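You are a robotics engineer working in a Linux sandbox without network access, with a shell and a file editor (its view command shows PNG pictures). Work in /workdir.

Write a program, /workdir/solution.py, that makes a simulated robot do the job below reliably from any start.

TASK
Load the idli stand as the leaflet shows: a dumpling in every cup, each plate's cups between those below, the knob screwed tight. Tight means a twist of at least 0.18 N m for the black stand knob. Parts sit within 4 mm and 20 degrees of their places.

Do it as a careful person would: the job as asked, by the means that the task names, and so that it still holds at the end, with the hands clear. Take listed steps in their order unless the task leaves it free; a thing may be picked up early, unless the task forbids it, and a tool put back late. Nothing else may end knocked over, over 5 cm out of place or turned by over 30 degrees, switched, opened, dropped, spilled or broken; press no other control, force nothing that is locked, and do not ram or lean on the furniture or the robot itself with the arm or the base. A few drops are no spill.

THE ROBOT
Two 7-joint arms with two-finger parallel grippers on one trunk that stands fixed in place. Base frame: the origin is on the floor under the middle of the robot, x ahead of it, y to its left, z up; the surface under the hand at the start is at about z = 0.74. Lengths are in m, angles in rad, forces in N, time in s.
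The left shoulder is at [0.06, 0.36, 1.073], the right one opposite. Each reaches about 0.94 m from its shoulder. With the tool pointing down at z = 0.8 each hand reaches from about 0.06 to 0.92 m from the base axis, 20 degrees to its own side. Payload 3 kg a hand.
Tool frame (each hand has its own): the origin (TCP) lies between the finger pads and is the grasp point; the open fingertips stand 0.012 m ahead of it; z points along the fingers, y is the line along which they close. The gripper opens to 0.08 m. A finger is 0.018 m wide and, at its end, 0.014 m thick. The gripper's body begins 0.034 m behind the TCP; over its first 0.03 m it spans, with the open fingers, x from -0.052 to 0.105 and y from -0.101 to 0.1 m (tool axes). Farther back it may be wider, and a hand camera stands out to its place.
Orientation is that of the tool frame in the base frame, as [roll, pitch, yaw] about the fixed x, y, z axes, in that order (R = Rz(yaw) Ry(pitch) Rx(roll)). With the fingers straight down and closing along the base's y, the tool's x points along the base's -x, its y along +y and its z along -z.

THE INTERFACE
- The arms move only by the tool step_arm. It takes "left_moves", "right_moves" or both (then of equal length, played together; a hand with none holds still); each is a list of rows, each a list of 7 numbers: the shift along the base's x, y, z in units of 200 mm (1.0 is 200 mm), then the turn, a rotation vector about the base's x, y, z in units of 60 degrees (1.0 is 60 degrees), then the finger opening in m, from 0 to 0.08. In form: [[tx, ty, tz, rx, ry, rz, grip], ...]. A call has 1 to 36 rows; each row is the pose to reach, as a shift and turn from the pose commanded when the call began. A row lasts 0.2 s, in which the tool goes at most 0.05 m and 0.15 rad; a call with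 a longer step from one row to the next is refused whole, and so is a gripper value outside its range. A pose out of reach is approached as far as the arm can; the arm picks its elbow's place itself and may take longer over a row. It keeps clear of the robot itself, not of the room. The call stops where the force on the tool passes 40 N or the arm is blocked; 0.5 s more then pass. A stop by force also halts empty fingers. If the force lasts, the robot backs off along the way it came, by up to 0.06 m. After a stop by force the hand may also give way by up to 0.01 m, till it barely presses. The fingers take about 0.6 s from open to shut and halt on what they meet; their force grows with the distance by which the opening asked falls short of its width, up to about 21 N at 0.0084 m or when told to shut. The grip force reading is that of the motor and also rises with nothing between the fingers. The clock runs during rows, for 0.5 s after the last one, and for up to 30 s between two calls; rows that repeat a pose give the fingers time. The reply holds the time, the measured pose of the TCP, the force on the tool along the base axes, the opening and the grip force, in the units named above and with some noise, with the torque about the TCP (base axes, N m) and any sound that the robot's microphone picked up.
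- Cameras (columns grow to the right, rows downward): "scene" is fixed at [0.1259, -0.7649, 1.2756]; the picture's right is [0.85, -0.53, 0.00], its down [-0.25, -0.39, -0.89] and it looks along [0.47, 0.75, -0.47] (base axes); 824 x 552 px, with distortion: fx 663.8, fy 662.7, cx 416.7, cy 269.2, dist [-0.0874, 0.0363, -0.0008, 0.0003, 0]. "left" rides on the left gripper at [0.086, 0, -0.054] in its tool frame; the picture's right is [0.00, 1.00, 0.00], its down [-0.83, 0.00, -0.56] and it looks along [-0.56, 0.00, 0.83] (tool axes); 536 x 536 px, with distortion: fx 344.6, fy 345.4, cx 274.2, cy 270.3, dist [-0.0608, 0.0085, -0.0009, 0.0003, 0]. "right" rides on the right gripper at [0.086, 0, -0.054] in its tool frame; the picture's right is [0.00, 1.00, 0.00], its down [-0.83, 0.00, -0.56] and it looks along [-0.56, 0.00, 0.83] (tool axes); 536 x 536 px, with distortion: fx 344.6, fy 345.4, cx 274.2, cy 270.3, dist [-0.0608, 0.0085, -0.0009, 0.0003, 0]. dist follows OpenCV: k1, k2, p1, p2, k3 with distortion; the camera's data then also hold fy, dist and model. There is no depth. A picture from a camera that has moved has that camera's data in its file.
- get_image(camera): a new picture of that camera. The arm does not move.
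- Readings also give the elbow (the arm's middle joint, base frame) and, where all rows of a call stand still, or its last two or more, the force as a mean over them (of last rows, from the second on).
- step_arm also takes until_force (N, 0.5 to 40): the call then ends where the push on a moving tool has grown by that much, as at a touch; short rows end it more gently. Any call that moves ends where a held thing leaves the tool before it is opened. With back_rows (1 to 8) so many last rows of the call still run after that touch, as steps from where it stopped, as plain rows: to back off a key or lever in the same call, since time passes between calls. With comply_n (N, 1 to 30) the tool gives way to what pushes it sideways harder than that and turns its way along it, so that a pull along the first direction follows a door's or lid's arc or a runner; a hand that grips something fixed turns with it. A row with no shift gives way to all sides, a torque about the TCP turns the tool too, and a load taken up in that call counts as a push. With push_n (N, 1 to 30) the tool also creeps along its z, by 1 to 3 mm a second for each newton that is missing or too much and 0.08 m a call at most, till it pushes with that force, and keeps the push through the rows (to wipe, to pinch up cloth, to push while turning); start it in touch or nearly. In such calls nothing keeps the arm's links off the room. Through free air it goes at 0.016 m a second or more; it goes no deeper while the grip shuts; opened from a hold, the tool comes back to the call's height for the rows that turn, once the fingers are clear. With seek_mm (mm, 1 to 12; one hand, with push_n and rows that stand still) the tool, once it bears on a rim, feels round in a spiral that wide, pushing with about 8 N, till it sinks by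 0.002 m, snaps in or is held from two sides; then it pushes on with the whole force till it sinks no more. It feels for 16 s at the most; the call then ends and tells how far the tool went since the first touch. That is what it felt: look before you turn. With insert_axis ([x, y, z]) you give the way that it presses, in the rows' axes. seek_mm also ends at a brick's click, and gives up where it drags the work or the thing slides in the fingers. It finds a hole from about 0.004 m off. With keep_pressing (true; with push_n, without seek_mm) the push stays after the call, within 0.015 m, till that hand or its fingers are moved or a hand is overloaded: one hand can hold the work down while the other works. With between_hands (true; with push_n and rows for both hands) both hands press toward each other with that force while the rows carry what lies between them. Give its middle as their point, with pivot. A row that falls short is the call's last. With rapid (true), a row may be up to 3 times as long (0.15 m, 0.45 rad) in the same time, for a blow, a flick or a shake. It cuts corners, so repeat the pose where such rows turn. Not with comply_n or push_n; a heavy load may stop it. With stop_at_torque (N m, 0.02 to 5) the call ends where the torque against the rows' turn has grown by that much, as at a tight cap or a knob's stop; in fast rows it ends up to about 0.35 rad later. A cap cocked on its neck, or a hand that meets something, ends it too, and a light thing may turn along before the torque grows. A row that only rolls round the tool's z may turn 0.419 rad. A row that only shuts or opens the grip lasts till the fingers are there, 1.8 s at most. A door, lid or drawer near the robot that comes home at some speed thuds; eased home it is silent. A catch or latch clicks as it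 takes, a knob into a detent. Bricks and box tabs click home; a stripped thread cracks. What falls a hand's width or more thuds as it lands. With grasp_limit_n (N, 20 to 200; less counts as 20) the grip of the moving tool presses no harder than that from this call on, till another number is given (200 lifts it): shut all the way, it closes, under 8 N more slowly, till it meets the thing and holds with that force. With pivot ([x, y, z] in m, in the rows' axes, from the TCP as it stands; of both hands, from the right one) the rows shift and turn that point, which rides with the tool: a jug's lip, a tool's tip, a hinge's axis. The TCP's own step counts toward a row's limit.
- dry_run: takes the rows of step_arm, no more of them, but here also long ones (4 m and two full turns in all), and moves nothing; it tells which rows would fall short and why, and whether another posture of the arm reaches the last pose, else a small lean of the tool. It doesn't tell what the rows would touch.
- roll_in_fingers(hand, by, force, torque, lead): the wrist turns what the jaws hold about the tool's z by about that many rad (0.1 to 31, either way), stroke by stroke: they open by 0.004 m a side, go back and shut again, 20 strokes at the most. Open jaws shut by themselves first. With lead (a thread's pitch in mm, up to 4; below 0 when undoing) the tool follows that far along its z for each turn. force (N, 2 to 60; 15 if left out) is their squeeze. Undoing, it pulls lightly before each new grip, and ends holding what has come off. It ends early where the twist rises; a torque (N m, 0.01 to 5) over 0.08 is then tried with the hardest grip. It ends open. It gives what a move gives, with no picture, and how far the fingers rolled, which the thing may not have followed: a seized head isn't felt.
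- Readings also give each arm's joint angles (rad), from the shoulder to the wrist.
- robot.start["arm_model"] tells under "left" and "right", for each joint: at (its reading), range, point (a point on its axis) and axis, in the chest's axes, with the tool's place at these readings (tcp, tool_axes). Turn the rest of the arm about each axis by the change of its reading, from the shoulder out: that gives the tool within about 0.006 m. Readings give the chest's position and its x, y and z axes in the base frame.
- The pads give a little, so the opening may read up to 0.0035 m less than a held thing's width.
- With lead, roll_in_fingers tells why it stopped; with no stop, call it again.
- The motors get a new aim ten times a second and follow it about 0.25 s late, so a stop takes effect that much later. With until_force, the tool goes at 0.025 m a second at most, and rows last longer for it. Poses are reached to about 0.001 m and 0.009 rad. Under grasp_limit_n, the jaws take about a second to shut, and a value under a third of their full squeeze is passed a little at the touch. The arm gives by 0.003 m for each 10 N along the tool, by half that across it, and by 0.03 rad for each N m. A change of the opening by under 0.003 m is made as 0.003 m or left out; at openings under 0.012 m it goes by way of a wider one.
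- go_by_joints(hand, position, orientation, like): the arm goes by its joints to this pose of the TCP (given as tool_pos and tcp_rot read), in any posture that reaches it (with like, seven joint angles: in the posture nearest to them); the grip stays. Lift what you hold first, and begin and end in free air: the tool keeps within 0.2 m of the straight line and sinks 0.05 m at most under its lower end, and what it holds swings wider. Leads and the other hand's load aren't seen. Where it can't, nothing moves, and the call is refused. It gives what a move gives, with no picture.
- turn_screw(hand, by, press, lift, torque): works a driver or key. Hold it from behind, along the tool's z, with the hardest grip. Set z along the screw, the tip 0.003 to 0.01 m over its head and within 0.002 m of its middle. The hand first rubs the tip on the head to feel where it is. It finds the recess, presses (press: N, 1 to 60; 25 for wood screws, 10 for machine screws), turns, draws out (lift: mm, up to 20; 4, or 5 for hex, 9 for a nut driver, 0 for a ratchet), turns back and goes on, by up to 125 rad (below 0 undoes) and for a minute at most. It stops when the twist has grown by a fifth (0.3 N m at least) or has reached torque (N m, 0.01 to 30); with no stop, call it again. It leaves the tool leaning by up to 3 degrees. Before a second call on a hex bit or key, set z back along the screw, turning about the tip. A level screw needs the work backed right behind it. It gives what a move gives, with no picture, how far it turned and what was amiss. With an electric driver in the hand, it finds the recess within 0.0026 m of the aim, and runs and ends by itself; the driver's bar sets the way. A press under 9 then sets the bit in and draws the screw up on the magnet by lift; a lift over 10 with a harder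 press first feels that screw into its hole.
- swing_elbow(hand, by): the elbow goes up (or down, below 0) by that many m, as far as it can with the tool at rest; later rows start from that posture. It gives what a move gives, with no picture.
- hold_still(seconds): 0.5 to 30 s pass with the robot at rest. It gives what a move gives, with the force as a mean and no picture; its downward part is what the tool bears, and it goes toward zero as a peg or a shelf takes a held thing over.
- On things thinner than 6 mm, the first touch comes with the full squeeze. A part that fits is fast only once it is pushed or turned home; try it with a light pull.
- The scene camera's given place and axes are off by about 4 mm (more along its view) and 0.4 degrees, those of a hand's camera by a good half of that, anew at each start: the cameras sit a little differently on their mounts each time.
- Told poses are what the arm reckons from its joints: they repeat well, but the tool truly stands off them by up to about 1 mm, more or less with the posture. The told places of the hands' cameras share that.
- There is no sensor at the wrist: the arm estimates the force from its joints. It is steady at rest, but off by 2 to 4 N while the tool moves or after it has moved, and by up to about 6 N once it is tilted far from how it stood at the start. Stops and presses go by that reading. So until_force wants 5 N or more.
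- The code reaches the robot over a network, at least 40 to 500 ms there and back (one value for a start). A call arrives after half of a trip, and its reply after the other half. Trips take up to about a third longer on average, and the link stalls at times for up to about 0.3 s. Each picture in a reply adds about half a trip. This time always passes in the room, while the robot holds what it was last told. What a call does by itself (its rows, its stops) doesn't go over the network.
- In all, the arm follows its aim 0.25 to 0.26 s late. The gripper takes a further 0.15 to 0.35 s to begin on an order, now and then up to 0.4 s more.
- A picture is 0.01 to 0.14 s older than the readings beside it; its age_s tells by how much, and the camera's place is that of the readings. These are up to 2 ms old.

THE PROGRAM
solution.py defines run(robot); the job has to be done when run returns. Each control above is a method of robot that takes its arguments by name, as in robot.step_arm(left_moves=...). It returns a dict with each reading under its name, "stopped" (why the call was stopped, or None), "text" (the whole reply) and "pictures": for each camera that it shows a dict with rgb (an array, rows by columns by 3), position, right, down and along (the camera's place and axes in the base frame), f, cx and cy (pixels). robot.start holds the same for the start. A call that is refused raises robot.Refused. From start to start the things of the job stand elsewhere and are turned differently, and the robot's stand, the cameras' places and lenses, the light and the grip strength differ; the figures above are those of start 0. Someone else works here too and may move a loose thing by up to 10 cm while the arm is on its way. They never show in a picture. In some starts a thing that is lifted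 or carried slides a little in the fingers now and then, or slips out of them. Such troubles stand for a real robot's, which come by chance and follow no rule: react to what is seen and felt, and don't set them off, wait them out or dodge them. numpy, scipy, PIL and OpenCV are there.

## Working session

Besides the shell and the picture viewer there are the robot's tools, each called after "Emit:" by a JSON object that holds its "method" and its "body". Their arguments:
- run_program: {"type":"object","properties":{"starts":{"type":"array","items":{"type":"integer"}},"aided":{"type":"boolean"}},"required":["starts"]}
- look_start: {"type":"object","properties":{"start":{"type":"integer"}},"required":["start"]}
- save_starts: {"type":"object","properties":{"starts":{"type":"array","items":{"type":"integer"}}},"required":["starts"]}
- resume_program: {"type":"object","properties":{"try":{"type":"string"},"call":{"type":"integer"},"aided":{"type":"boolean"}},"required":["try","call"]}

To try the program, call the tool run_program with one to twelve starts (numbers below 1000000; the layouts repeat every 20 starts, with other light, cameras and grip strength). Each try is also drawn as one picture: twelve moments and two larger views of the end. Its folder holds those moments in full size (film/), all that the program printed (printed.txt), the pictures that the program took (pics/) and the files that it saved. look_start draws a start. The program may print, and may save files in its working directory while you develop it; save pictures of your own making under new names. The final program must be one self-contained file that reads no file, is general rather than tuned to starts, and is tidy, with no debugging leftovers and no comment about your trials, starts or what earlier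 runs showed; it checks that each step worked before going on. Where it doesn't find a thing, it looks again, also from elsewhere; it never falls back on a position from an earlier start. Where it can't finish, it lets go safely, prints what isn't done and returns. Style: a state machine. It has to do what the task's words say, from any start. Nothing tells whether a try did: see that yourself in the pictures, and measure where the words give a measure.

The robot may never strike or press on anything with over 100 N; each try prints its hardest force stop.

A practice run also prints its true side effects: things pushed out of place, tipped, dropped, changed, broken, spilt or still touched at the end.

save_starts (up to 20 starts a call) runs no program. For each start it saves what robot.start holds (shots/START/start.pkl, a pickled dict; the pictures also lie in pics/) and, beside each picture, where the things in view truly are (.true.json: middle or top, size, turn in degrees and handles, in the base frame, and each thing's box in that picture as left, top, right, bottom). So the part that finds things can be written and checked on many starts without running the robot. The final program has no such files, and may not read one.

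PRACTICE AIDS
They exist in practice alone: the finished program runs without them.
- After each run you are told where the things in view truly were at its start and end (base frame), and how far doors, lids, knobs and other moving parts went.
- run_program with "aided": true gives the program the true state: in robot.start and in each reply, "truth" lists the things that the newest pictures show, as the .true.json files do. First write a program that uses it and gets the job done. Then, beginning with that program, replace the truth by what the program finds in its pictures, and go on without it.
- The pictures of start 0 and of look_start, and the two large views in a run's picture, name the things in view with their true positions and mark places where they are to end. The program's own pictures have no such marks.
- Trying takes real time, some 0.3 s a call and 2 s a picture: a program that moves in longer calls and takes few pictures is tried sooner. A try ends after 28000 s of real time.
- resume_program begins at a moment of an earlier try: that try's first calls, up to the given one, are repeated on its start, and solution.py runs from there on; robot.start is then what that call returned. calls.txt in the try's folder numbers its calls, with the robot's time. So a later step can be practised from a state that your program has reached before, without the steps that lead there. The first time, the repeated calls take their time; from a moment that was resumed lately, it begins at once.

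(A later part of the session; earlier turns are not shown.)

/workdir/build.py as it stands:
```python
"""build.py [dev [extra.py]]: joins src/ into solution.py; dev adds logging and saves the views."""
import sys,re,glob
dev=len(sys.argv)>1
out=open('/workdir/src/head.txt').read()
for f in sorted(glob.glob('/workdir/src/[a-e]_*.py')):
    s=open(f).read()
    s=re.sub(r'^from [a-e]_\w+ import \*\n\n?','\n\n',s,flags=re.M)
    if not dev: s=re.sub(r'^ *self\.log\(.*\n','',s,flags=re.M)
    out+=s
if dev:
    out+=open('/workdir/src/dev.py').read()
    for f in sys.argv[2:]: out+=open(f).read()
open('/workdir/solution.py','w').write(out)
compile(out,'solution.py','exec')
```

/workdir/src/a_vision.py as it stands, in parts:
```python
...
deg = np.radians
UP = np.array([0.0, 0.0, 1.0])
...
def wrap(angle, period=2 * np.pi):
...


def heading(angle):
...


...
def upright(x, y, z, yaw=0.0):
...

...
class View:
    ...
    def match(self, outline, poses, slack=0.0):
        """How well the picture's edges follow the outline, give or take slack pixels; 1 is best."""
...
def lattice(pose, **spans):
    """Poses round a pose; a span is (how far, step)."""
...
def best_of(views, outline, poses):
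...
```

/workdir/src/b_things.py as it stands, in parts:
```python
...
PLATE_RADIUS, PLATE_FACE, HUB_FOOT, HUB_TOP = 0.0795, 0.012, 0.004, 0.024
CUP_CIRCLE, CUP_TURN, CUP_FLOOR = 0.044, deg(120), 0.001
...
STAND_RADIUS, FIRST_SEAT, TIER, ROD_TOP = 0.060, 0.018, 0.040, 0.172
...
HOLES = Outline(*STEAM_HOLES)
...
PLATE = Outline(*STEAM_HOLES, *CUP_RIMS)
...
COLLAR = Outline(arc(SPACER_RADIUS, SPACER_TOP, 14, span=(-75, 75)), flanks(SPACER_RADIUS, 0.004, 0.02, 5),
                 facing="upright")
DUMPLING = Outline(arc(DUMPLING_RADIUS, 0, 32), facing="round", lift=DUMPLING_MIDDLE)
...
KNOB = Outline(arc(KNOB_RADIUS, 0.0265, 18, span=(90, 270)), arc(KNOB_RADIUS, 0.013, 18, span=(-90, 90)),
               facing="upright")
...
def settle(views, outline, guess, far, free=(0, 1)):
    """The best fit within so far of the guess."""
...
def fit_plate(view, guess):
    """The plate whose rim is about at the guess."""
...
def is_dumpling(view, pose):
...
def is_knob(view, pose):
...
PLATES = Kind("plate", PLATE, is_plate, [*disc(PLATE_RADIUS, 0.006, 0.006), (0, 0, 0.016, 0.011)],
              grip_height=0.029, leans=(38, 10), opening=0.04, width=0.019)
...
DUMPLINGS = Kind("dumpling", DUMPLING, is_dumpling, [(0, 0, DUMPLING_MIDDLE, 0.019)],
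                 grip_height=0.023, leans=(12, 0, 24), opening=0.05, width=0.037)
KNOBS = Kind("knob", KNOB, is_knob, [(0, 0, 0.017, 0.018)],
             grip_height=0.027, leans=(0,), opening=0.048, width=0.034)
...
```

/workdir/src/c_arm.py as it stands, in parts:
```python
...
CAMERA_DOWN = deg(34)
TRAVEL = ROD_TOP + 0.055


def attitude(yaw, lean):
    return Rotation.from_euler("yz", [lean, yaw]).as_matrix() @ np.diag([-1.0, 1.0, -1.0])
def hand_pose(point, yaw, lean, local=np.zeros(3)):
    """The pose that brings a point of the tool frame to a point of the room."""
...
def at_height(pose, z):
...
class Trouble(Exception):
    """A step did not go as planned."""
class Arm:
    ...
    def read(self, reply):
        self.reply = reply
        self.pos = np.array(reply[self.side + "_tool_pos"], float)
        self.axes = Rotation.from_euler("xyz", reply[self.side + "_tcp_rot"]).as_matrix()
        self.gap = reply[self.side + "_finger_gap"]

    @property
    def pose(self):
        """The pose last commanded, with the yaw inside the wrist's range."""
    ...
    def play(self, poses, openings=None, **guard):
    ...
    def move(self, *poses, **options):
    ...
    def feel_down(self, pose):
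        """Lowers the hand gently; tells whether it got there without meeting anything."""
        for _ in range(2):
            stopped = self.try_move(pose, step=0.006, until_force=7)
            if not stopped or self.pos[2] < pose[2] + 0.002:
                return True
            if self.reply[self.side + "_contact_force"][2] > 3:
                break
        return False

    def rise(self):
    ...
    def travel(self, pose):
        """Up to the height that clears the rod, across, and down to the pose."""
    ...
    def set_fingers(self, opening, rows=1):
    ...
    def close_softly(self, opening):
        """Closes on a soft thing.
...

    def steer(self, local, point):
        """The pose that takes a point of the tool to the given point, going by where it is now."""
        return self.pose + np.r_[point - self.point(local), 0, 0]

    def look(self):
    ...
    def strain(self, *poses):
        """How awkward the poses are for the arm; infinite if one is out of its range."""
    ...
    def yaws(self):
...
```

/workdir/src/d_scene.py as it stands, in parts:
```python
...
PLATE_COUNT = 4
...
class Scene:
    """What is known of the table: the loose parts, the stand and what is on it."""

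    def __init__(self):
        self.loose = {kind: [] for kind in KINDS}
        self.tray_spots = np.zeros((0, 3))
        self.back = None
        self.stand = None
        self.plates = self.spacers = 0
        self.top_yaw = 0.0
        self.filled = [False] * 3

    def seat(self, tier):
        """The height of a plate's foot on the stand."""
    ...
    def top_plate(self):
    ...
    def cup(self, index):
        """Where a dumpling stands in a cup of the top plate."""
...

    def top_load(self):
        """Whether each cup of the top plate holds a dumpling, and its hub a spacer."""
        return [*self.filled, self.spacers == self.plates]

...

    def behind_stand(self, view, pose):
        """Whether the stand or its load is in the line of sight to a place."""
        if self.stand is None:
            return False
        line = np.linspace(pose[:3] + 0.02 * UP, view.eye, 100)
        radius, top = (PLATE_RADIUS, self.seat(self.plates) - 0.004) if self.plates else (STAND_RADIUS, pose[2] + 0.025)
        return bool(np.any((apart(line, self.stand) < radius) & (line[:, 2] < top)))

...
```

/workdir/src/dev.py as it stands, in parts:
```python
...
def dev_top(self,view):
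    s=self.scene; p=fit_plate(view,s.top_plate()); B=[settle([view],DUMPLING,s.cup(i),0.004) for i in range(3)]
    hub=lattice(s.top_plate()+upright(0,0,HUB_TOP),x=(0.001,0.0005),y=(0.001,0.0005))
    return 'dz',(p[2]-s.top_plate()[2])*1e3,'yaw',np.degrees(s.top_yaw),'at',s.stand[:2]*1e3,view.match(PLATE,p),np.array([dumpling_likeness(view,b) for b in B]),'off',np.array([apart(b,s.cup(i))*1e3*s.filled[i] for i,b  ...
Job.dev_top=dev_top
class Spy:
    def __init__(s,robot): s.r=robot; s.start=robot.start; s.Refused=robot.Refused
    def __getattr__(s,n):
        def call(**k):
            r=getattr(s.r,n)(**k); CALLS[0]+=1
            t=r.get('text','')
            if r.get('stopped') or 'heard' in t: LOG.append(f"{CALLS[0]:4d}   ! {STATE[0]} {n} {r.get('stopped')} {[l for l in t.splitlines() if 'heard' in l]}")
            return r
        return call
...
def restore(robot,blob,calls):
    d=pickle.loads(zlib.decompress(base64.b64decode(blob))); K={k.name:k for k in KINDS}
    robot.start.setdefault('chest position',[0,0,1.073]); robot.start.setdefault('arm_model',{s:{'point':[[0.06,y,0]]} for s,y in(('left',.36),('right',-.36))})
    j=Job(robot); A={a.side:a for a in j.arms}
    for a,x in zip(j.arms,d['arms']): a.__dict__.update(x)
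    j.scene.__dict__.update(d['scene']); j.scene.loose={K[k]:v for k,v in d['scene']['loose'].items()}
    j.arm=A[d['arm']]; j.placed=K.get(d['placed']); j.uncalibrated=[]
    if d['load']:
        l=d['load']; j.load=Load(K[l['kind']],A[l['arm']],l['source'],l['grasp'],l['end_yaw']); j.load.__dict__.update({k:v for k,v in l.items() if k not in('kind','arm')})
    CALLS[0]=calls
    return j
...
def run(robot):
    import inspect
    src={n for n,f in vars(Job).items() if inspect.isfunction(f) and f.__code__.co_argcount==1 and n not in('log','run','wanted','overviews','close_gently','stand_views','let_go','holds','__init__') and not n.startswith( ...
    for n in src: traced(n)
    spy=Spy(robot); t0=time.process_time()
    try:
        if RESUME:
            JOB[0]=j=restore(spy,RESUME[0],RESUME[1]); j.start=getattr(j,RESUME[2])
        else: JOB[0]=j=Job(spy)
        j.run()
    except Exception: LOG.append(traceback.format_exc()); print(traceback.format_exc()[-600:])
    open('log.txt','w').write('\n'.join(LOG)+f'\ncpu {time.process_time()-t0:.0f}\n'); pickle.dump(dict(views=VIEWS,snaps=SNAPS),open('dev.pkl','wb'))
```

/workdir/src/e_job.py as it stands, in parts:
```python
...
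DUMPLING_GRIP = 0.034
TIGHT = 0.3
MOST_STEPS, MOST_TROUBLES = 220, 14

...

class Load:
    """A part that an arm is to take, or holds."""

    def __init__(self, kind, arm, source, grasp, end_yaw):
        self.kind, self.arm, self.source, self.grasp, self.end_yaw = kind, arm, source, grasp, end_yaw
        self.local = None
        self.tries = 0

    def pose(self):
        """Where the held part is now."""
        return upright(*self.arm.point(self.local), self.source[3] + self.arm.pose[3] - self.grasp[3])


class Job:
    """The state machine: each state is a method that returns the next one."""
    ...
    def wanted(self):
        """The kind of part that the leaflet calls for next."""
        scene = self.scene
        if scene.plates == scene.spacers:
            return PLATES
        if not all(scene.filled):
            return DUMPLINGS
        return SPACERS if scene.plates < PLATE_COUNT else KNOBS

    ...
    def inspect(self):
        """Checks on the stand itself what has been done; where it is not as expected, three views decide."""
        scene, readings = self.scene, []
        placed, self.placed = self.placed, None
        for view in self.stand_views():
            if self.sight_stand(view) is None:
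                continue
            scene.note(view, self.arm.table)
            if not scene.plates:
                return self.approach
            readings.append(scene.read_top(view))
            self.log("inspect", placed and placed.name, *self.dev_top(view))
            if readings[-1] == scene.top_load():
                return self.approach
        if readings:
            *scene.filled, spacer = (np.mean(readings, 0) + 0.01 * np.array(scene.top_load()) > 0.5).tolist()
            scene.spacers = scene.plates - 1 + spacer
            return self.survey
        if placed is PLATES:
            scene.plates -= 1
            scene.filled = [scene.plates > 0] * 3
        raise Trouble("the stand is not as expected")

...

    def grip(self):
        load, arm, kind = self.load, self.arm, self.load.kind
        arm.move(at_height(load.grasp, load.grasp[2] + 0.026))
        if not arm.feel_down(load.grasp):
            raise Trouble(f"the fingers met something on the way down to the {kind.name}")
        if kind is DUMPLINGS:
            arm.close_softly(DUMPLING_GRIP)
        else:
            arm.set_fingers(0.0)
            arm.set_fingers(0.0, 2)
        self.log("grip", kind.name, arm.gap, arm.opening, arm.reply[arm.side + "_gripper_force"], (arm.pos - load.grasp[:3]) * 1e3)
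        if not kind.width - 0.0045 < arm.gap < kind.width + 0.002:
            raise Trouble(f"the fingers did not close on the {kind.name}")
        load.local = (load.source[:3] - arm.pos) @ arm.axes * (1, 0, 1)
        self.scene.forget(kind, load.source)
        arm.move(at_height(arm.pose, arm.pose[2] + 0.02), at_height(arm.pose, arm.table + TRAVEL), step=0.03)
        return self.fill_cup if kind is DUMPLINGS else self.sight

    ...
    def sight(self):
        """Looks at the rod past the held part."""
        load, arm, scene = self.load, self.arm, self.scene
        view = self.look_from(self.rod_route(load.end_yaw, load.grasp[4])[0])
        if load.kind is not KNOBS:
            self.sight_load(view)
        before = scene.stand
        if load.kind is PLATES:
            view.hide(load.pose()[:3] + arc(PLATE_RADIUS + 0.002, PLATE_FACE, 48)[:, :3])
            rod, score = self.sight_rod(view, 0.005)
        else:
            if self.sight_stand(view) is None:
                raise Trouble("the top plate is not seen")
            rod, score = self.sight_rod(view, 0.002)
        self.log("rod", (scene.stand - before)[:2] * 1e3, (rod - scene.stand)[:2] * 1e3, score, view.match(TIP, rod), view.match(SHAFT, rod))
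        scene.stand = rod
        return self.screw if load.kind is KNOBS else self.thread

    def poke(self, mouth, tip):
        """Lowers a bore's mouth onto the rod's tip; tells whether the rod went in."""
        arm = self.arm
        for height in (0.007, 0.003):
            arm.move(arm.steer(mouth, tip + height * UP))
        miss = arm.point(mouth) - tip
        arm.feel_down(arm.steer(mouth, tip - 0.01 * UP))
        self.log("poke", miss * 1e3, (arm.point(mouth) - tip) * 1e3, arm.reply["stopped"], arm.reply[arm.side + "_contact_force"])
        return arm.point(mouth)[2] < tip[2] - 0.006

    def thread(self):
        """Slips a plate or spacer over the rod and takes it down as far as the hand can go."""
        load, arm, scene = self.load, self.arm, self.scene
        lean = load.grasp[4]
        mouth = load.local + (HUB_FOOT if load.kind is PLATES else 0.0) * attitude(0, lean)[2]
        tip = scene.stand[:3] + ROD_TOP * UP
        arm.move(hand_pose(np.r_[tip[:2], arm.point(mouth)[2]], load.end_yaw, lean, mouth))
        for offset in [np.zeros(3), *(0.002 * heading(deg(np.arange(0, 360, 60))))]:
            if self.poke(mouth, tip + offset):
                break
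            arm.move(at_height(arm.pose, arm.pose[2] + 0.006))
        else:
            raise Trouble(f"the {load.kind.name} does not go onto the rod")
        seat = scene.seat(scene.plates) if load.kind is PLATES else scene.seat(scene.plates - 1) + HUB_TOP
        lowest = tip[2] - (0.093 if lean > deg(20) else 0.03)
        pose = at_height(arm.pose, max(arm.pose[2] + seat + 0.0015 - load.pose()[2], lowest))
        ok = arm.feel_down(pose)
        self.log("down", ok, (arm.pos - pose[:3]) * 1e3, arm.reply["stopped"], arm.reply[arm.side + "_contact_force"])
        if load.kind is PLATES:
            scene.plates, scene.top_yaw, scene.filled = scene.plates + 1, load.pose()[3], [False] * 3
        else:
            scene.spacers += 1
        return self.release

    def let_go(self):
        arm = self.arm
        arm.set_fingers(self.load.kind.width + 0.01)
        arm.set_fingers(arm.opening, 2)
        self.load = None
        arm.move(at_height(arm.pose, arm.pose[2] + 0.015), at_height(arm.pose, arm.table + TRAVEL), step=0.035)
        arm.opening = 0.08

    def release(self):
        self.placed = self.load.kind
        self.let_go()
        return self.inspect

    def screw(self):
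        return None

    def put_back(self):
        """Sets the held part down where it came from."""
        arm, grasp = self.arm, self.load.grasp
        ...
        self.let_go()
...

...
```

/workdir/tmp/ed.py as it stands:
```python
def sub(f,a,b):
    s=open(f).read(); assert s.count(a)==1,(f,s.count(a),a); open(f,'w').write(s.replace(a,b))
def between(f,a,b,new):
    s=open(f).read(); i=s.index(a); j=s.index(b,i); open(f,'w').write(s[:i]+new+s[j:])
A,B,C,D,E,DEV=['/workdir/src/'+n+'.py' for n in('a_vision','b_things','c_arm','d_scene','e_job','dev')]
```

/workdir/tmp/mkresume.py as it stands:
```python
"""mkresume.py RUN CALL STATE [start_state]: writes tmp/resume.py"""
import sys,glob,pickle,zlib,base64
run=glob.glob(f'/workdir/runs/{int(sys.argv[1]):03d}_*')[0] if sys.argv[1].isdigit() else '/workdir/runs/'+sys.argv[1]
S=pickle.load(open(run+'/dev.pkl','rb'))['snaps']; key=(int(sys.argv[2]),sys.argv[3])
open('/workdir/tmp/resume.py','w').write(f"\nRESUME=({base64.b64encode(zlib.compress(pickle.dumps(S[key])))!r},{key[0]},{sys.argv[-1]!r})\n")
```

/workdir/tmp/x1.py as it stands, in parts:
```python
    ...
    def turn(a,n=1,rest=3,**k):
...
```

```bash
cd /workdir && PYTHONPATH=tmp python - <<'EOF'
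from ed import *
# the knob is the fourth "cap"
for f in (D,E):
    s=open(f).read().replace('scene.spacers','scene.caps').replace('self.spacers','self.caps'); open(f,'w').write(s)
sub(D,'''    """What is known of the table: the loose parts, the stand and what is on it."""
''','''    """What is known of the table: the loose parts, the stand and what is on it.

    A cap is what sits on a plate's hub: a spacer or, on the last plate, the knob.
    """
''')
between(D,'    def top_load(self):','    def behind_stand','''    def cap(self):
        """Where the cap of the top plate stands."""
        return self.top_plate() + upright(0, 0, HUB_TOP)

    def top_load(self):
        """Whether each cup of the top plate holds a dumpling, and its hub a cap."""
        return [*self.filled, self.caps == self.plates]

    def read_top(self, view):
        """The same as a picture shows it."""
        balls = [settle([view], DUMPLING, self.cup(index), 0.004) for index in range(3)]
        if self.plates < PLATE_COUNT:
            capped = view.match(COLLAR, lattice(self.cap(), x=(0.001, 0.0005), y=(0.001, 0.0005))).max() > 0.4
        else:
            capped = is_knob(view, best_of([view], KNOB, lattice(self.cap(), x=(0.002, 0.001), y=(0.002, 0.001), z=(0.006, 0.001))))
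        return [*(is_dumpling(view, ball) for ball in balls), capped]

''')
sub(C,'''    def steer(self''','''    def roll(self, angle):
        """Runs a held nut down its thread; tells whether it came to bear. The fingers end open."""
        self.read(self.robot.roll_in_fingers(hand=self.side, by=angle, force=15, torque=0.08, lead=1.0))
        self.aim, self.opening = (self.pos, self.axes), self.gap
        return bool(self.reply["stopped"])

    def twist(self, **guard):
        """Turns the hand a step clockwise; gives the moment that it then feels against the turn."""
        poses = self.pose - np.outer([0.5, 1, 1, 1], (0, 0, 0, TWIST_STEP, 0))
        stopped = self.play(poses, **guard)
        if stopped:
            raise Trouble(f"the {self.side} arm stopped: {stopped}")
        return self.reply[self.side + "_moment"][2]

    def steer(self''')
sub(C,'''TRAVEL = ROD_TOP + 0.055
''','''TRAVEL = ROD_TOP + 0.055
TWIST_STEP = 0.06
GIVE = 0.0003
''')
sub(C,'''        self.gap = reply[self.side + "_finger_gap"]
''','''        self.gap = reply[self.side + "_finger_gap"]
        self.squeeze = reply[self.side + "_gripper_force"]
        self.lift = reply[self.side + "_contact_force"][2]
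''')
sub(C,'''if self.reply[self.side + "_contact_force"][2] > 3:''','''if self.lift > 3:''')
sub(E,'TIGHT = 0.3\n','TIGHT, TWIST_STEPS, TWIST_WINDOW = 0.25, 20, 6\n')
sub(E,'return self.screw if load.kind is KNOBS else self.thread','return self.screw_on if load.kind is KNOBS else self.thread')
between(E,'    def poke(self','        seat = scene.seat(scene.plates) if','''    def find_rod(self, mouth, depth):
        """Lowers a bore's mouth onto the rod's tip, and feels round for it, until the rod is in by depth."""
        load, arm = self.load, self.arm
        tip = self.scene.stand[:3] + ROD_TOP * UP
        arm.move(hand_pose(np.r_[tip[:2], arm.point(mouth)[2]], load.end_yaw, load.grasp[4], mouth))
        for aim in [tip, *(tip + 0.002 * heading(deg(np.arange(0, 360, 60))))]:
            for height in (0.007, 0.003):
                arm.move(arm.steer(mouth, aim + height * UP))
            miss = arm.point(mouth) - aim
            arm.feel_down(arm.steer(mouth, aim - 0.01 * UP))
            self.log("poke", miss * 1e3, (arm.point(mouth) - tip) * 1e3, arm.reply[arm.side + "_contact_force"])
            if arm.point(mouth)[2] < tip[2] - depth:
                return
            arm.move(at_height(arm.pose, arm.pose[2] + 0.006))
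        raise Trouble(f"the {load.kind.name} does not go onto the rod")

    def thread(self):
        """Slips a plate or spacer over the rod and takes it down as far as the hand can go."""
        load, arm, scene = self.load, self.arm, self.scene
        lean = load.grasp[4]
        self.find_rod(load.local + (HUB_FOOT if load.kind is PLATES else 0.0) * attitude(0, lean)[2], 0.006)
''')
sub(E,'seat = scene.seat(scene.plates) if load.kind is PLATES else scene.seat(scene.plates - 1) + HUB_TOP','seat = scene.seat(scene.plates) if load.kind is PLATES else scene.cap()[2]')
sub(E,'lowest = tip[2] - (0.093','lowest = scene.stand[2] + ROD_TOP - (0.093')
between(E,'    def screw(self):','    def put_back','''    def screw_on(self):
        """Sets the knob on the rod and spins it down until it bears on the top plate."""
        arm = self.arm
        self.find_rod(self.load.local, 0.0018)
        self.load, self.scene.caps = None, PLATE_COUNT
        seated = any(arm.roll(angle) for angle in (30, 15, 8))
        self.log("rolled", seated, arm.pos * 1e3, arm.reply["stopped"])
        arm.rise()
        return self.inspect

    def grip_knob(self):
        """Closes on the knob on the rod; gives the moments felt in a turn with the fingers still open."""
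        arm, point = self.arm, self.scene.cap()[:3] + 0.031 * UP
        poses = [hand_pose(point, yaw, 0.0) for yaw in arm.yaws()]
        start = min(poses, key=lambda pose: arm.strain(pose, pose - (0, 0, 0, TWIST_STEPS * TWIST_STEP, 0)))
        arm.opening = KNOBS.opening
        arm.travel(at_height(start, start[2] + 0.022))
        if not arm.feel_down(start):
            raise Trouble("the fingers met something on the way down to the knob")
        idle = [arm.twist() for _ in range(TWIST_STEPS)]
        arm.move(start)
        self.log("idle", np.degrees(start[3]), np.array(idle))
        self.log("idle", np.array([arm.twist() for _ in range(TWIST_STEPS)]), arm.move(start))
        self.close_on(KNOBS)
        return idle

    def tighten(self):
        """Turns the knob tight, pressing down so that the stand does not turn along."""
        arm, twists = self.arm, []
        idle = self.grip_knob()
        push, lowest = min(0.78 * arm.squeeze, 18.0), arm.pos[2] - 0.005
        arm.play([arm.pose] * 10, push_n=push)
        for bias in idle:
            twists.append(arm.twist(push_n=push) - bias)
            self.knob_tight = len(twists) >= TWIST_WINDOW and np.mean(twists[-TWIST_WINDOW:]) > TIGHT
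            self.log("twist", twists[-1], np.mean(twists[-TWIST_WINDOW:]), arm.pos[2] * 1e3, arm.lift, arm.gap, *self.dev_yaw(len(twists)))
            if self.knob_tight or arm.pos[2] < lowest:
                break
        arm.move(at_height(arm.pose, arm.pose[2] + GIVE * push))
        self.log("eased", arm.pos[2] * 1e3, arm.lift)
        self.let_go(KNOBS)
        if not self.knob_tight:
            raise Trouble("the knob is not tight yet")
        return self.inspect

''')
between(E,'    def let_go(self):','    def screw_on','''    def let_go(self, kind):
        arm = self.arm
        arm.set_fingers(kind.width + 0.01)
        arm.set_fingers(arm.opening, 2)
        self.log("open", arm.pos * 1e3)
        self.load = None
        arm.move(at_height(arm.pose, arm.pose[2] + 0.015), at_height(arm.pose, arm.table + TRAVEL), step=0.035)
        arm.opening = 0.08

    def release(self):
        self.placed = self.load.kind
        self.let_go(self.placed)
        return self.inspect

''')
sub(E,'''        self.let_go()
        return self.survey''','''        self.let_go(self.load.kind)
        return self.survey''')
between(E,'''        if kind is DUMPLINGS:
            arm.close_softly''','        load.local = (load.source','''        self.close_on(kind)
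''')
sub(E,'''    def grip(self):''','''    def close_on(self, kind):
        arm = self.arm
        if kind is DUMPLINGS:
            arm.close_softly(DUMPLING_GRIP)
        else:
            arm.set_fingers(0.0)
            arm.set_fingers(0.0, 2)
        self.log("grip", kind.name, arm.gap, arm.opening, arm.squeeze, arm.pos * 1e3)
        if not kind.width - 0.0045 < arm.gap < kind.width + 0.002:
            raise Trouble(f"the fingers did not close on the {kind.name}")

    def grip(self):''')
sub(E,'''            if not scene.plates:
                return self.approach
''','''            if not scene.plates:
                return self.approach
''')
sub(E,'''            if readings[-1] == scene.top_load():
                return self.approach
''','''            if readings[-1] == scene.top_load():
                return self.approach if self.wanted() else self.finish if self.knob_tight else self.tighten
''')
sub(E,'''            *scene.filled, spacer = (np.mean''','''            *scene.filled, capped = (np.mean''')
sub(E,'scene.caps = scene.plates - 1 + spacer','scene.caps = scene.plates - 1 + capped')
sub(E,'''        """The kind of part that the leaflet calls for next."""
        scene = self.scene
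        if scene.plates == scene.caps:
            return PLATES
''','''        """The kind of part that the leaflet calls for next, if any."""
        scene = self.scene
        if scene.plates == scene.caps:
            return PLATES if scene.plates < PLATE_COUNT else None
''')
sub(DEV,"'let_go','holds',","'let_go','holds','grip_knob',")
sub(DEV,"Job.dev_top=dev_top\n","""Job.dev_top=dev_top
def dev_yaw(self,n):
    if n%3: return ()
    v=self.arm.look(); p=fit_plate(v,self.scene.top_plate()); return 'yaw',np.degrees(wrap(p[3]-self.scene.top_yaw,CUP_TURN)),v.match(PLATE,p),v.match(HOLES,p)
Job.dev_yaw=dev_yaw
""")
sub(DEV,"j.scene.__dict__.update(d['scene']);","j.scene.__dict__.update({{'spacers':'caps'}.get(k,k):v for k,v in d['scene'].items()});")
sub(DEV,"'collar',view.match(COLLAR,hub).max(),","'collar',view.match(COLLAR,hub).max(),'knob',view.match(KNOB,lattice(s.cap(),x=(0.002,0.001),y=(0.002,0.001),z=(0.006,0.001)),slack=1).max(),")
EOF
python tmp/mkresume.py 14_start0 457 screw screw_on 2>&1 || python tmp/mkresume.py 014_start0 457 screw screw_on; python build.py dev tmp/resume.py; tail -c 60 tmp/resume.py
```

```text
Traceback (most recent call last):
  File "/workdir/tmp/mkresume.py", line 4, in <module>
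    S=pickle.load(open(run+'/dev.pkl','rb'))['snaps']; key=(int(sys.argv[2]),sys.argv[3])
                  ~~~~^^^^^^^^^^^^^^^^^^^^^
FileNotFoundError: [Errno 2] No such file or directory: '/workdir/runs/14_start0/dev.pkl'
vrucqdHlFWJ2QUdJwfnKEaeQ/v/y9NSkr9DeQIFdE=',457,'screw_on')
```

Emit:
{"method": "resume_program", "body": {"try": "014_start0", "call": 457}}

```text
start 0: the program ran to its end; ended at 1296 s after 197 calls; force stops 0; side effects: none; picture: runs/024_start0/film.png
truly, at the start (base frame, m): idli stand middle [0.54, 0.061, 0.826], turned -84.0 degrees; idli plate middle [0.47, 0.426, 0.756], turned -90.0 degrees; rice dumpling middle [0.522, 0.299, 0.761], turned -90.0 degrees; rice dumpling middle [0.597, 0.299, 0.761], turned -40.0 degrees; rice dumpling middle [0.672, 0.299, 0.761], turned 10.0 degrees; steel spacer middle [0.432, 0.297, 0.754], turned -90.0 degrees; idli plate middle [0.47, -0.286, 0.756], turned -75.0 degrees; rice dumpling middle [0.522, -0.159, 0.761], turned -70.0 degrees; rice dumpling middle [0.597, -0.159, 0.761], turned -20.0 degrees; rice dumpling middle [0.672, -0.159, 0.761], turned 30.0 degrees; steel spacer middle [0.432, -0.157, 0.754], turned -90.0 degrees; idli plate middle [0.644, 0.426, 0.756], turned -60.0 degrees; rice dumpling middle [0.522, 0.229, 0.761], turned -50.0 degrees; rice dumpling middle [0.597, 0.229, 0.761], turned 0.0 degrees; rice dumpling middle [0.672, 0.229, 0.761], turned 50.0 degrees; steel spacer middle [0.437, 0.146, 0.75], turned 112.0 degrees
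truly, at the end (base frame, m): idli stand middle [0.542, 0.059, 0.826], turned -89.0 degrees; idli plate middle [0.542, 0.059, 0.77], turned -96.0 degrees; rice dumpling middle [0.583, 0.05, 0.857], turned -121.0 degrees; rice dumpling middle [0.511, 0.026, 0.857], turned -142.0 degrees; rice dumpling middle [0.53, 0.101, 0.857], turned 88.0 degrees; idli plate middle [0.543, 0.059, 0.81], turned -37.0 degrees; rice dumpling middle [0.569, 0.094, 0.897], turned -63.0 degrees; rice dumpling middle [0.5, 0.065, 0.897], turned -7.0 degrees; rice dumpling middle [0.558, 0.02, 0.897], turned 93.0 degrees; idli plate middle [0.542, 0.059, 0.85], turned -104.0 degrees; rice dumpling middle [0.585, 0.054, 0.777], turned -56.0 degrees; rice dumpling middle [0.517, 0.023, 0.777], turned -50.0 degrees; idli plate middle [0.542, 0.059, 0.89], turned -38.0 degrees; rice dumpling middle [0.56, 0.018, 0.817], turned 24.0 degrees; rice dumpling middle [0.499, 0.063, 0.817], turned -140.0 degrees; black stand knob middle [0.542, 0.059, 0.916], turned 150.0 degrees
tighten: the right arm stopped: the pose was not reached
tighten: the left arm stopped: the pose was not reached
```

```bash
cd /workdir && cat runs/024_start0/log.txt | cut -c1-260
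```

```text
 461   ! screw_on step_arm stopped in row 3 (right hand): the force on the tool changed by as much as was asked; the commanded pose now lies on the row's line, as far along as the tool got []
 462   ! screw_on step_arm stopped in row 2 (right hand): the force on the tool changed by as much as was asked; the commanded pose now lies on the row's line, as far along as the tool got []
 462 poke [0.438 0.165 3.4] [-0.124 -0.581 -3.1] [0.1, -2.3, -0.2]
 465 rolled False [540 59.8 930] None
 468 inspect None dz -0.5202 yaw 57.34 at [539 59.2] [0.782] [0.758 0.866 0.756] off [2.01 0.86 1.64] collar 0.08706 knob 0.7941 1111
 491 idle 75 [-0.05 -0.02 0.04 -0.14 -0.28 -0.33 -0.2 -0.17 -0.08 -0.19 -0.23 -0.19 -0.21 -0.23 -0.32 -0.12 -0.15 -0.13 -0.23 -0.26]
 512 idle [-0.24 -0.15 -0.09 -0.1 -0.27 -0.1 -0.08 -0.31 -0.25 -0.2 -0.21 -0.18 -0.2 -0.4 -0.19 -0.46 -0.32 -0.12 -0.29 -0.21] None
 514 grip knob 0.0331 0 21.1 [540 59.4 933]
 516 twist 0.04 0.04 933.3 16.6 0.0331
 517 twist -0.19 -0.075 933.2 16.7 0.0331
 519 twist -0.15 -0.1 933.4 16.6 0.0331 yaw -0.1252 [0.677] [0.773]
 520 twist -0.11 -0.1025 933.3 15.5 0.0331
 521 twist -0.01 -0.084 933.3 16.7 0.0331
 523 twist 0.27 -0.025 933.2 15.2 0.0331 yaw -0.4227 [0.637] [0.76]
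 524 twist 0.12 -0.01167 933.2 16.3 0.0331
 525 twist -0.06 0.01 933.2 16.1 0.0331
 527 twist -0.09 0.02 933.1 17.2 0.0331 yaw -0.7324 [0.64] [0.758]
 528 twist 0.07 0.05 933.1 15.7 0.0331
 529 twist 0.23 0.09 932.9 17.7 0.0331
 531 twist 0.13 0.06667 932.9 14.9 0.0331 yaw -1.087 [0.683] [0.738]
 532 twist 0.06 0.05667 932.8 18 0.0331
 533 twist 0.13 0.08833 932.8 18 0.0331
 535 twist 0.41 0.1717 932.7 16.5 0.0331 yaw -1.426 [0.626] [0.607]
 536 twist 0.08 0.1733 932.6 15.4 0.0331
 537 twist 0.25 0.1767 931.9 16.5 0.0328
 539 twist 0.24 0.195 931.6 14.8 0.0328 yaw -1.78 [0.52] [0.403]
 540 twist 0.36 0.245 931 15.6 0.0328
 541 twist 0.13 0.245 930.4 16.6 0.0328
 542 eased 930.4 7.2
 544 open [541 60.7 930]
 545 TROUBLE tighten: the right arm stopped: the pose was not reached
 563 survey {'plate': 0, 'spacer': 0, 'dumpling': 2, 'knob': 0} [0.539 0.0628 0.74] 0.7441
 565 inspect None dz -1.271 yaw 55.57 at [541 59.8] [0.694] [0.759 0.877 0.677] off [2.22 1.19 1.94] collar 0.02486 knob 0.7318 1111
 588 idle 0 [0.01 0 -0.06 0.01 -0.04 -0.04 0.02 0.03 -0.03 0.06 -0.02 0.08 0 -0.08 -0.02 -0.04 -0.06 -0.04 0 0.04]
 609 idle [0.1 0.07 0.07 0.05 0 0.01 -0.05 -0.08 -0.02 -0.03 -0.06 -0.1 -0.04 0.01 0.03 0.11 0.01 -0.01 0.02 0.01] None
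 611 grip knob 0.0328 0 21.1 [542 60.1 932]
 613 twist 0.19 0.19 932.1 16 0.0328
 614 twist 0.21 0.2 931.9 16.5 0.0328
 616 twist 0.26 0.22 931.5 14.2 0.0328 yaw -1.572 [0.482] [0.326]
 617 twist 0.09 0.1875 930.6 16.8 0.0331
 618 twist 0.17 0.184 930.2 15.7 0.0328
 620 twist 0.15 0.1783 929.3 15.1 0.0328 yaw -1.932 [0.578] [0.464]
 621 twist 0.14 0.17 928.8 16 0.0328
 622 twist 0.16 0.1617 928.7 17.5 0.0328
 624 twist 0.22 0.155 928.5 17 0.0328 yaw -2.416 [0.665] [0.656]
 625 twist 0.2 0.1733 928.5 15.4 0.0328
 626 twist 0.25 0.1867 928.4 17 0.0328
 628 twist 0.2 0.195 928.4 17.2 0.0328 yaw -3.017 [0.74] [0.881]
 629 twist 0.52 0.2583 928.3 15.3 0.0328
 630 eased 928.4 7.2
 632 open [543 58.4 928]
 633 TROUBLE tighten: the left arm stopped: the pose was not reached
 651 survey {'plate': 0, 'spacer': 0, 'dumpling': 3, 'knob': 0} [0.541 0.0577 0.74] 0.7441
 653 inspect None dz -1.046 yaw 51.79 at [543 58.5] [0.785] [0.746 0.891 0.763] off [1.36 0.138 1.65] collar 0.1226 knob 0.7801 1111
cpu 40
```

View /workdir/runs/024_start0/film.png

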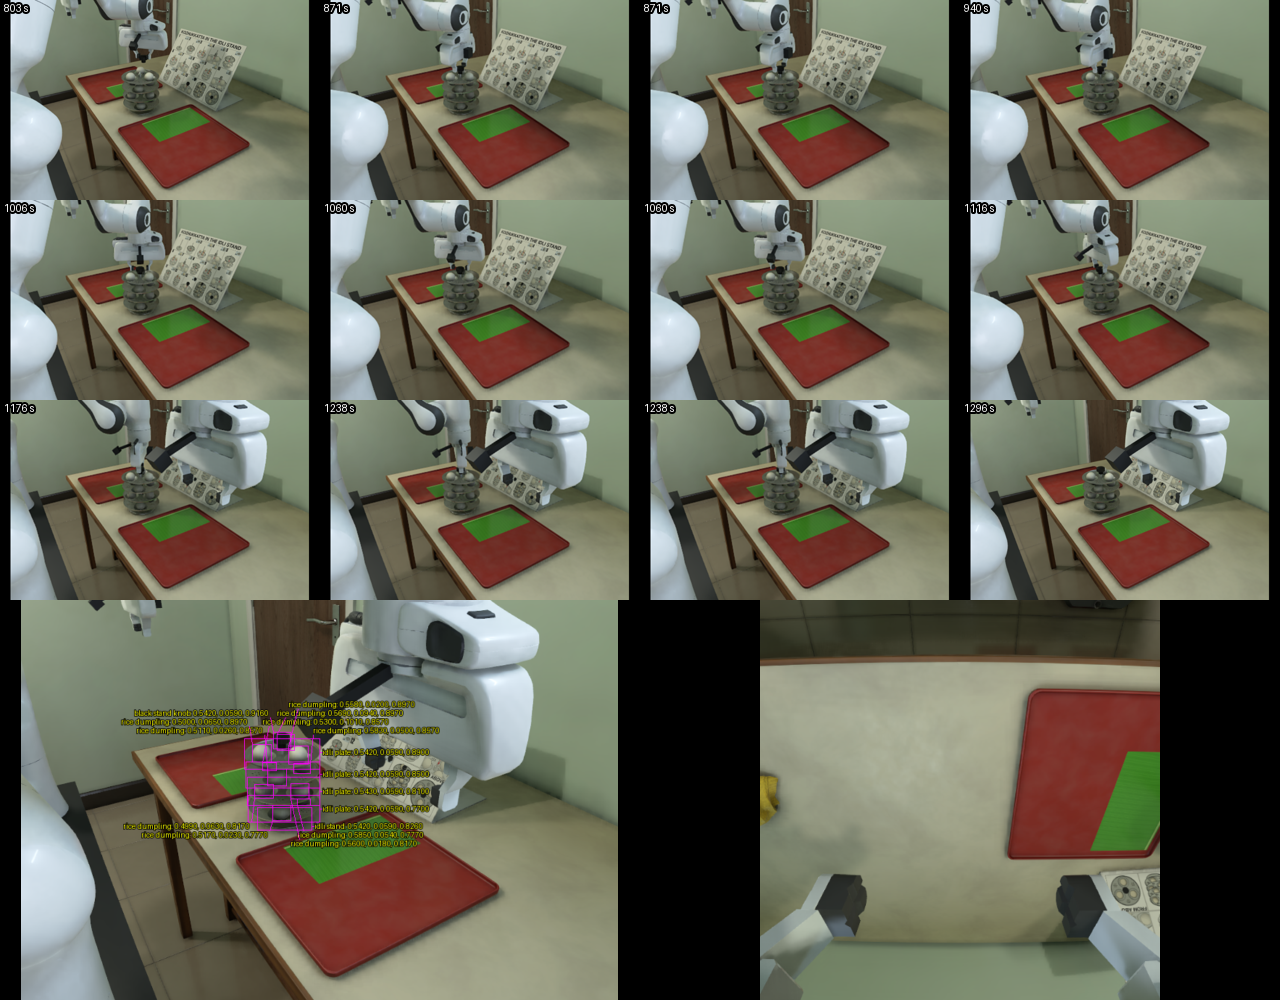

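```bash
cd /workdir && sed -n 460,468p runs/024_start0/calls.txt; cat > tmp/x1.py <<'EOF'
PUSH=10
def exp(self):
    load,arm,scene=self.load,self.arm,self.scene; R=self.robot
    arm.read(R.hold_still(seconds=0.5)); arm.aim=arm.pos,arm.axes; arm.opening=0.05
    def truth():
        T=R.get_image(camera='scene').get('truth',[])
        return [(t['name'][-5:],t.get('turn',t.get('yaw_deg',t.get('yaw')))) for t in T if 'knob' in t['name'] or 'stand' in t['name']]+[len(T)]
    p=arm.pose; p[4]=0; p[3]=deg(60); p[2]=0.9320; arm.move(p)
    idle=np.array([arm.twist() for k in range(24)]); self.log('free',idle,idle.mean(),idle.std()); arm.move(p)
    arm.set_fingers(0.0); arm.set_fingers(0.0,2); self.log('shut',truth())
    arm.play([arm.pose]*10,push_n=PUSH)
    for j in range(12):
        o=np.array([arm.twist(push_n=PUSH) for k in range(2)])-idle.mean()
        self.log(np.degrees(arm.pose[3]),o,arm.pos[2]*1e3,arm.gap,arm.lift,truth()); arm.look()
Job.exp=exp
EOF
python tmp/mkresume.py 014_start0 457 screw exp; python build.py dev tmp/x1.py tmp/resume.py
```

```text
460 806.0 s step_arm
461 807.4 s step_arm
462 808.5 s step_arm
463 871.0 s roll_in_fingers
464 940.4 s roll_in_fingers
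465 1006.0 s roll_in_fingers
466 1006.8 s step_arm
467 1009.0 s step_arm
468 1009.1 s get_image
```

Emit:
{"method": "resume_program", "body": {"try": "021_start0", "call": 476, "aided": true}}

```text
start 0: the program ran to its end; ended at 1101 s after 79 calls; force stops 0; side effects: idli knob is still touched; picture: runs/025_start0/film.png
truly, at the start (base frame, m): idli stand middle [0.54, 0.061, 0.826], turned -84.0 degrees; idli plate middle [0.47, 0.426, 0.756], turned -90.0 degrees; rice dumpling middle [0.522, 0.299, 0.761], turned -90.0 degrees; rice dumpling middle [0.597, 0.299, 0.761], turned -40.0 degrees; rice dumpling middle [0.672, 0.299, 0.761], turned 10.0 degrees; steel spacer middle [0.432, 0.297, 0.754], turned -90.0 degrees; idli plate middle [0.47, -0.286, 0.756], turned -75.0 degrees; rice dumpling middle [0.522, -0.159, 0.761], turned -70.0 degrees; rice dumpling middle [0.597, -0.159, 0.761], turned -20.0 degrees; rice dumpling middle [0.672, -0.159, 0.761], turned 30.0 degrees; steel spacer middle [0.432, -0.157, 0.754], turned -90.0 degrees; idli plate middle [0.644, 0.426, 0.756], turned -60.0 degrees; rice dumpling middle [0.522, 0.229, 0.761], turned -50.0 degrees; rice dumpling middle [0.597, 0.229, 0.761], turned 0.0 degrees; rice dumpling middle [0.672, 0.229, 0.761], turned 50.0 degrees; steel spacer middle [0.437, 0.146, 0.75], turned 112.0 degrees
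truly, at the end (base frame, m): idli stand middle [0.54, 0.062, 0.826], turned -98.0 degrees; idli plate middle [0.54, 0.062, 0.77], turned -104.0 degrees; rice dumpling middle [0.579, 0.047, 0.857], turned -129.0 degrees; rice dumpling middle [0.505, 0.034, 0.857], turned -150.0 degrees; rice dumpling middle [0.534, 0.105, 0.857], turned 80.0 degrees; idli plate middle [0.54, 0.062, 0.81], turned -46.0 degrees; rice dumpling middle [0.571, 0.093, 0.897], turned -71.0 degrees; rice dumpling middle [0.499, 0.075, 0.897], turned -15.0 degrees; rice dumpling middle [0.55, 0.021, 0.897], turned 84.0 degrees; idli plate middle [0.54, 0.062, 0.85], turned -112.0 degrees; rice dumpling middle [0.582, 0.051, 0.777], turned -64.0 degrees; rice dumpling middle [0.509, 0.029, 0.777], turned -59.0 degrees; rice dumpling middle [0.527, 0.103, 0.777], turned -103.0 degrees; idli plate middle [0.54, 0.062, 0.89], turned -47.0 degrees; rice dumpling middle [0.571, 0.092, 0.817], turned 100.0 degrees; rice dumpling middle [0.551, 0.019, 0.817], turned 15.0 degrees
```

```bash
cd /workdir && cat runs/025_start0/log.txt | cut -c1-260
```

```text
 483 free [-0.26 -0.28 -0.35 -0.26 -0.13 -0.12 -0.24 -0.06 -0.21 -0.18 -0.27 -0.3 -0.2 0.01 -0.19 -0.39 -0.28 0.01 -0.06 -0.13 -0.14 -0.05 -0.17 -0.2] -0.1854 0.1043
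 487 shut [('stand', -85.0), 16]
 491 53.12 [0.175 0.0954] 932 0.0328 9.2 [('stand', -85.0), 16]
 495 46.25 [0.0354 -0.0246] 931.9 0.0328 8.2 [('stand', -85.0), 16]
 499 39.37 [0 -0.0746] 931.9 0.0328 10.6 [('stand', -85.0), 16]
 503 32.5 [0.0954 0.135] 931.8 0.0328 10.4 [('stand', -85.0), 16]
 507 25.62 [0.225 0.125] 931.8 0.0328 9.1 [('stand', -85.0), 16]
 511 18.75 [0.235 0.0954] 931.7 0.0325 10.1 [('stand', -87.0), 16]
 515 11.87 [0.125 0.185] 931.6 0.0328 8.2 [('stand', -88.0), 16]
 519 4.996 [0.245 0.195] 931.4 0.0328 8.8 [('stand', -90.0), 16]
 523 -1.879 [0.295 0.0754] 931 0.0331 10 [('stand', -92.0), 16]
 527 -8.755 [0.0854 0.375] 930.4 0.0325 10.1 [('stand', -93.0), 16]
 531 -15.63 [0.405 0.275] 929.6 0.0328 9.5 [('stand', -93.0), 16]
 535 -22.51 [0.435 0.165] 929.4 0.0328 7.7 [('stand', -98.0), 16]
cpu 1
```

```bash
cd /workdir && PYTHONPATH=tmp python - <<'EOF'
from ed import *
between(C,'    def roll(self','    def twist(self','''    def run_down(self):
        """Spins a nut down its thread until it bears. The fingers end open."""
        left = 50.0
        for _ in range(6):
            self.read(self.robot.roll_in_fingers(hand=self.side, by=min(left, 30), force=15, torque=0.08, lead=1.0))
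            self.aim, self.opening = (self.pos, self.axes), self.gap
            left -= abs(self.reply["fingers rolled"])
            if self.reply["stopped"] or left < 1:
                break

''')
sub(E,'TIGHT, TWIST_STEPS, TWIST_WINDOW = 0.25, 20, 6\n','TWIST_STEPS, TWIST_PUSH = 26, 0.66\n')
sub(E,'''class Load:''','''def is_tight(twists):
    """The moments are noisy, so a short run of them has to lie well over 0.18 N m, a long one a little."""
    return any(len(twists) >= count and np.mean(twists[-count:]) > least for count, least in ((8, 0.25), (16, 0.21)))


class Load:''')
between(E,'    def screw_on(self):','    def put_back','''    def screw_on(self):
        """Sets the knob on the rod and spins it down to the top plate."""
        self.find_rod(self.load.local, 0.0018)
        self.load, self.scene.caps = None, PLATE_COUNT
        self.arm.run_down()
        self.log("rolled", self.arm.pos * 1e3, self.arm.reply["stopped"])
        return self.inspect

    def grip_knob(self):
        """Closes on the knob on the rod; gives the moment felt in a turn with the fingers still open."""
        arm, point = self.arm, self.scene.cap()[:3] + 0.029 * UP
        poses = [hand_pose(point, yaw, 0.0) for yaw in arm.yaws()]
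        start = min(poses, key=lambda pose: arm.strain(pose, pose - (0, 0, 0, TWIST_STEPS * TWIST_STEP, 0)))
        arm.opening = KNOBS.opening
        arm.travel(at_height(start, start[2] + 0.022))
        if not arm.feel_down(start):
            raise Trouble("the fingers met something on the way down to the knob")
        idle = [arm.twist() for _ in range(TWIST_STEPS)]
        self.log("idle", arm.side, np.degrees(start[3]), np.mean(idle), np.std(idle), np.array(idle))
        arm.move(start)
        self.close_on(KNOBS)
        return np.mean(idle)

    def tighten(self):
        """Turns the knob tight, pressing down so that the stand does not turn along."""
        arm, twists = self.arm, []
        idle = self.grip_knob()
        push, lowest = TWIST_PUSH * min(arm.squeeze, 24), arm.pos[2] - 0.0045
        arm.play([arm.pose] * 10, push_n=push)
        while not is_tight(twists) and len(twists) < TWIST_STEPS and arm.pos[2] > lowest:
            twists.append(arm.twist(push_n=push) - idle)
            self.log("twist", twists[-1], np.mean(twists[-8:]), arm.pos[2] * 1e3, arm.lift, arm.gap)
        arm.move(at_height(arm.pose, arm.pose[2] + GIVE * push))
        arm.set_fingers(KNOBS.width + 0.008)
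        arm.aim = arm.pos, arm.axes
        self.log("eased", arm.pos[2] * 1e3, arm.lift)
        self.knob_tight = is_tight(twists)
        if self.knob_tight:
            return self.inspect
        if np.mean(twists[-12:]) < 0.08:
            arm.run_down()
        raise Trouble("the knob is not tight yet")

''')
sub(E,'''        self.log("open", arm.pos * 1e3)
''','')
sub(E,'''    def let_go(self, kind):
        arm = self.arm
        arm.set_fingers(kind.width + 0.01)''','''    def let_go(self):
        arm = self.arm
        arm.set_fingers(self.load.kind.width + 0.01)''')
sub(E,'self.let_go(self.placed)','self.let_go()')
sub(E,'self.let_go(self.load.kind)','self.let_go()')
between(DEV,'def dev_yaw','class Spy','')
EOF
python tmp/mkresume.py 014_start0 457 screw screw_on; python build.py dev tmp/resume.py
```

```text
(no output)
```

Emit:
{"method": "resume_program", "body": {"try": "014_start0", "call": 457}}

```text
start 0: the program ran to its end; ended at 1120 s after 75 calls; force stops 0; side effects: none; picture: runs/026_start0/film.png
truly, at the start (base frame, m): idli stand middle [0.54, 0.061, 0.826], turned -84.0 degrees; idli plate middle [0.47, 0.426, 0.756], turned -90.0 degrees; rice dumpling middle [0.522, 0.299, 0.761], turned -90.0 degrees; rice dumpling middle [0.597, 0.299, 0.761], turned -40.0 degrees; rice dumpling middle [0.672, 0.299, 0.761], turned 10.0 degrees; steel spacer middle [0.432, 0.297, 0.754], turned -90.0 degrees; idli plate middle [0.47, -0.286, 0.756], turned -75.0 degrees; rice dumpling middle [0.522, -0.159, 0.761], turned -70.0 degrees; rice dumpling middle [0.597, -0.159, 0.761], turned -20.0 degrees; rice dumpling middle [0.672, -0.159, 0.761], turned 30.0 degrees; steel spacer middle [0.432, -0.157,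 0.754], turned -90.0 degrees; idli plate middle [0.644, 0.426, 0.756], turned -60.0 degrees; rice dumpling middle [0.522, 0.229, 0.761], turned -50.0 degrees; rice dumpling middle [0.597, 0.229, 0.761], turned 0.0 degrees; rice dumpling middle [0.672, 0.229, 0.761], turned 50.0 degrees; steel spacer middle [0.437, 0.146, 0.75], turned 112.0 degrees
truly, at the end (base frame, m): idli stand middle [0.541, 0.06, 0.826], turned -92.0 degrees; idli plate middle [0.54, 0.06, 0.77], turned -98.0 degrees; rice dumpling middle [0.581, 0.049, 0.857], turned -123.0 degrees; rice dumpling middle [0.508, 0.028, 0.857], turned -144.0 degrees; idli plate middle [0.541, 0.06, 0.81], turned -40.0 degrees; rice dumpling middle [0.569, 0.094, 0.897], turned -65.0 degrees; rice dumpling middle [0.499, 0.068, 0.897], turned -9.0 degrees; rice dumpling middle [0.555, 0.02, 0.897], turned 90.0 degrees; idli plate middle [0.541, 0.06, 0.85], turned -106.0 degrees; rice dumpling middle [0.583, 0.053, 0.777], turned -58.0 degrees; rice dumpling middle [0.513, 0.025, 0.777], turned -53.0 degrees; rice dumpling middle [0.524, 0.1, 0.777], turned -98.0 degrees; idli plate middle [0.541, 0.06, 0.89], turned -40.0 degrees; rice dumpling middle [0.569, 0.093, 0.817], turned 106.0 degrees; rice dumpling middle [0.556, 0.018, 0.817], turned 21.0 degrees; rice dumpling middle [0.497, 0.066, 0.817], turned -142.0 degrees
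```

```bash
cd /workdir && cat runs/026_start0/log.txt | cut -c1-260
```

```text
 461   ! screw_on step_arm stopped in row 3 (right hand): the force on the tool changed by as much as was asked; the commanded pose now lies on the row's line, as far along as the tool got []
 462   ! screw_on step_arm stopped in row 2 (right hand): the force on the tool changed by as much as was asked; the commanded pose now lies on the row's line, as far along as the tool got []
 462 poke [0.438 0.165 3.4] [-0.124 -0.581 -3.1] [0.1, -2.3, -0.2]
 466   ! screw_on roll_in_fingers the twist at the wrist rose to the torque asked for []
 466 rolled [540 59.8 931] the twist at the wrist rose to the torque asked for
 469 inspect None dz -0.5226 yaw 57.32 at [539 59.1] [0.763] [0.767 0.879 0.748] off [2.13 0.907 1.66] collar 0.09881 knob 0.7927 1111
 497 idle right 85 -0.1927 0.08636 [-0.18 -0.09 -0.21 -0.12 -0.23 -0.25 -0.18 -0.07 -0.1 -0.18 -0.18 -0.19 -0.22 -0.25 -0.37 -0.41 -0.2 -0.1 -0.11 -0.02 -0.18 -0.27 -0.27 -0.28 -0.19 -0.16]
 500 grip knob 0.0325 0 20.8 [540 59.1 931]
 502 twist 0.07269 0.07269 931.4 16.1 0.0325
 503 twist -0.04731 0.01269 931.3 13.4 0.0325
 504 twist 0.06269 0.02936 931.3 14.7 0.0325
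 505 twist 0.1427 0.05769 931.3 15.5 0.0325
 506 twist 0.2427 0.09469 931.3 14.4 0.0325
 507 twist 0.07269 0.09103 931.2 12.5 0.0325
 508 twist 0.04269 0.08412 931.1 14.7 0.0328
 509 twist 0.1927 0.09769 930.9 14 0.0328
 510 twist 0.09269 0.1002 930.9 12.7 0.0328
 511 twist 0.07269 0.1152 930.7 13 0.0328
 512 twist 0.08269 0.1177 930.6 13.3 0.0328
 513 twist 0.08269 0.1102 930.5 15.9 0.0328
 514 twist 0.3027 0.1177 930.3 14.2 0.0328
 515 twist 0.1427 0.1264 930.2 14.3 0.0328
 516 twist 0.1727 0.1427 929.8 14.8 0.0328
 517 twist 0.1527 0.1377 929.7 13.8 0.0328
 518 twist 0.07269 0.1352 929.6 15 0.0328
 519 twist 0.3227 0.1664 929.6 12.4 0.0328
 520 twist 0.2627 0.1889 929.5 11.6 0.0328
 521 twist 0.2427 0.2089 929.3 13.3 0.0328
 522 twist 0.2727 0.2052 929.2 14.3 0.0328
 523 twist 0.1127 0.2014 929 14.2 0.0328
 524 twist 0.2627 0.2127 928.9 12.9 0.0328
 525 twist 0.2527 0.2252 928.9 13.8 0.0328
 526 twist 0.5227 0.2814 928.8 11.6 0.0328
 528 eased 928.8 0.2
 531 inspect None dz -0.7479 yaw 49.45 at [540 59.4] [0.755] [0.775 0.88 0.772] off [2.09 0.861 1.85] collar 0.1066 knob 0.7718 1111
cpu 6
```

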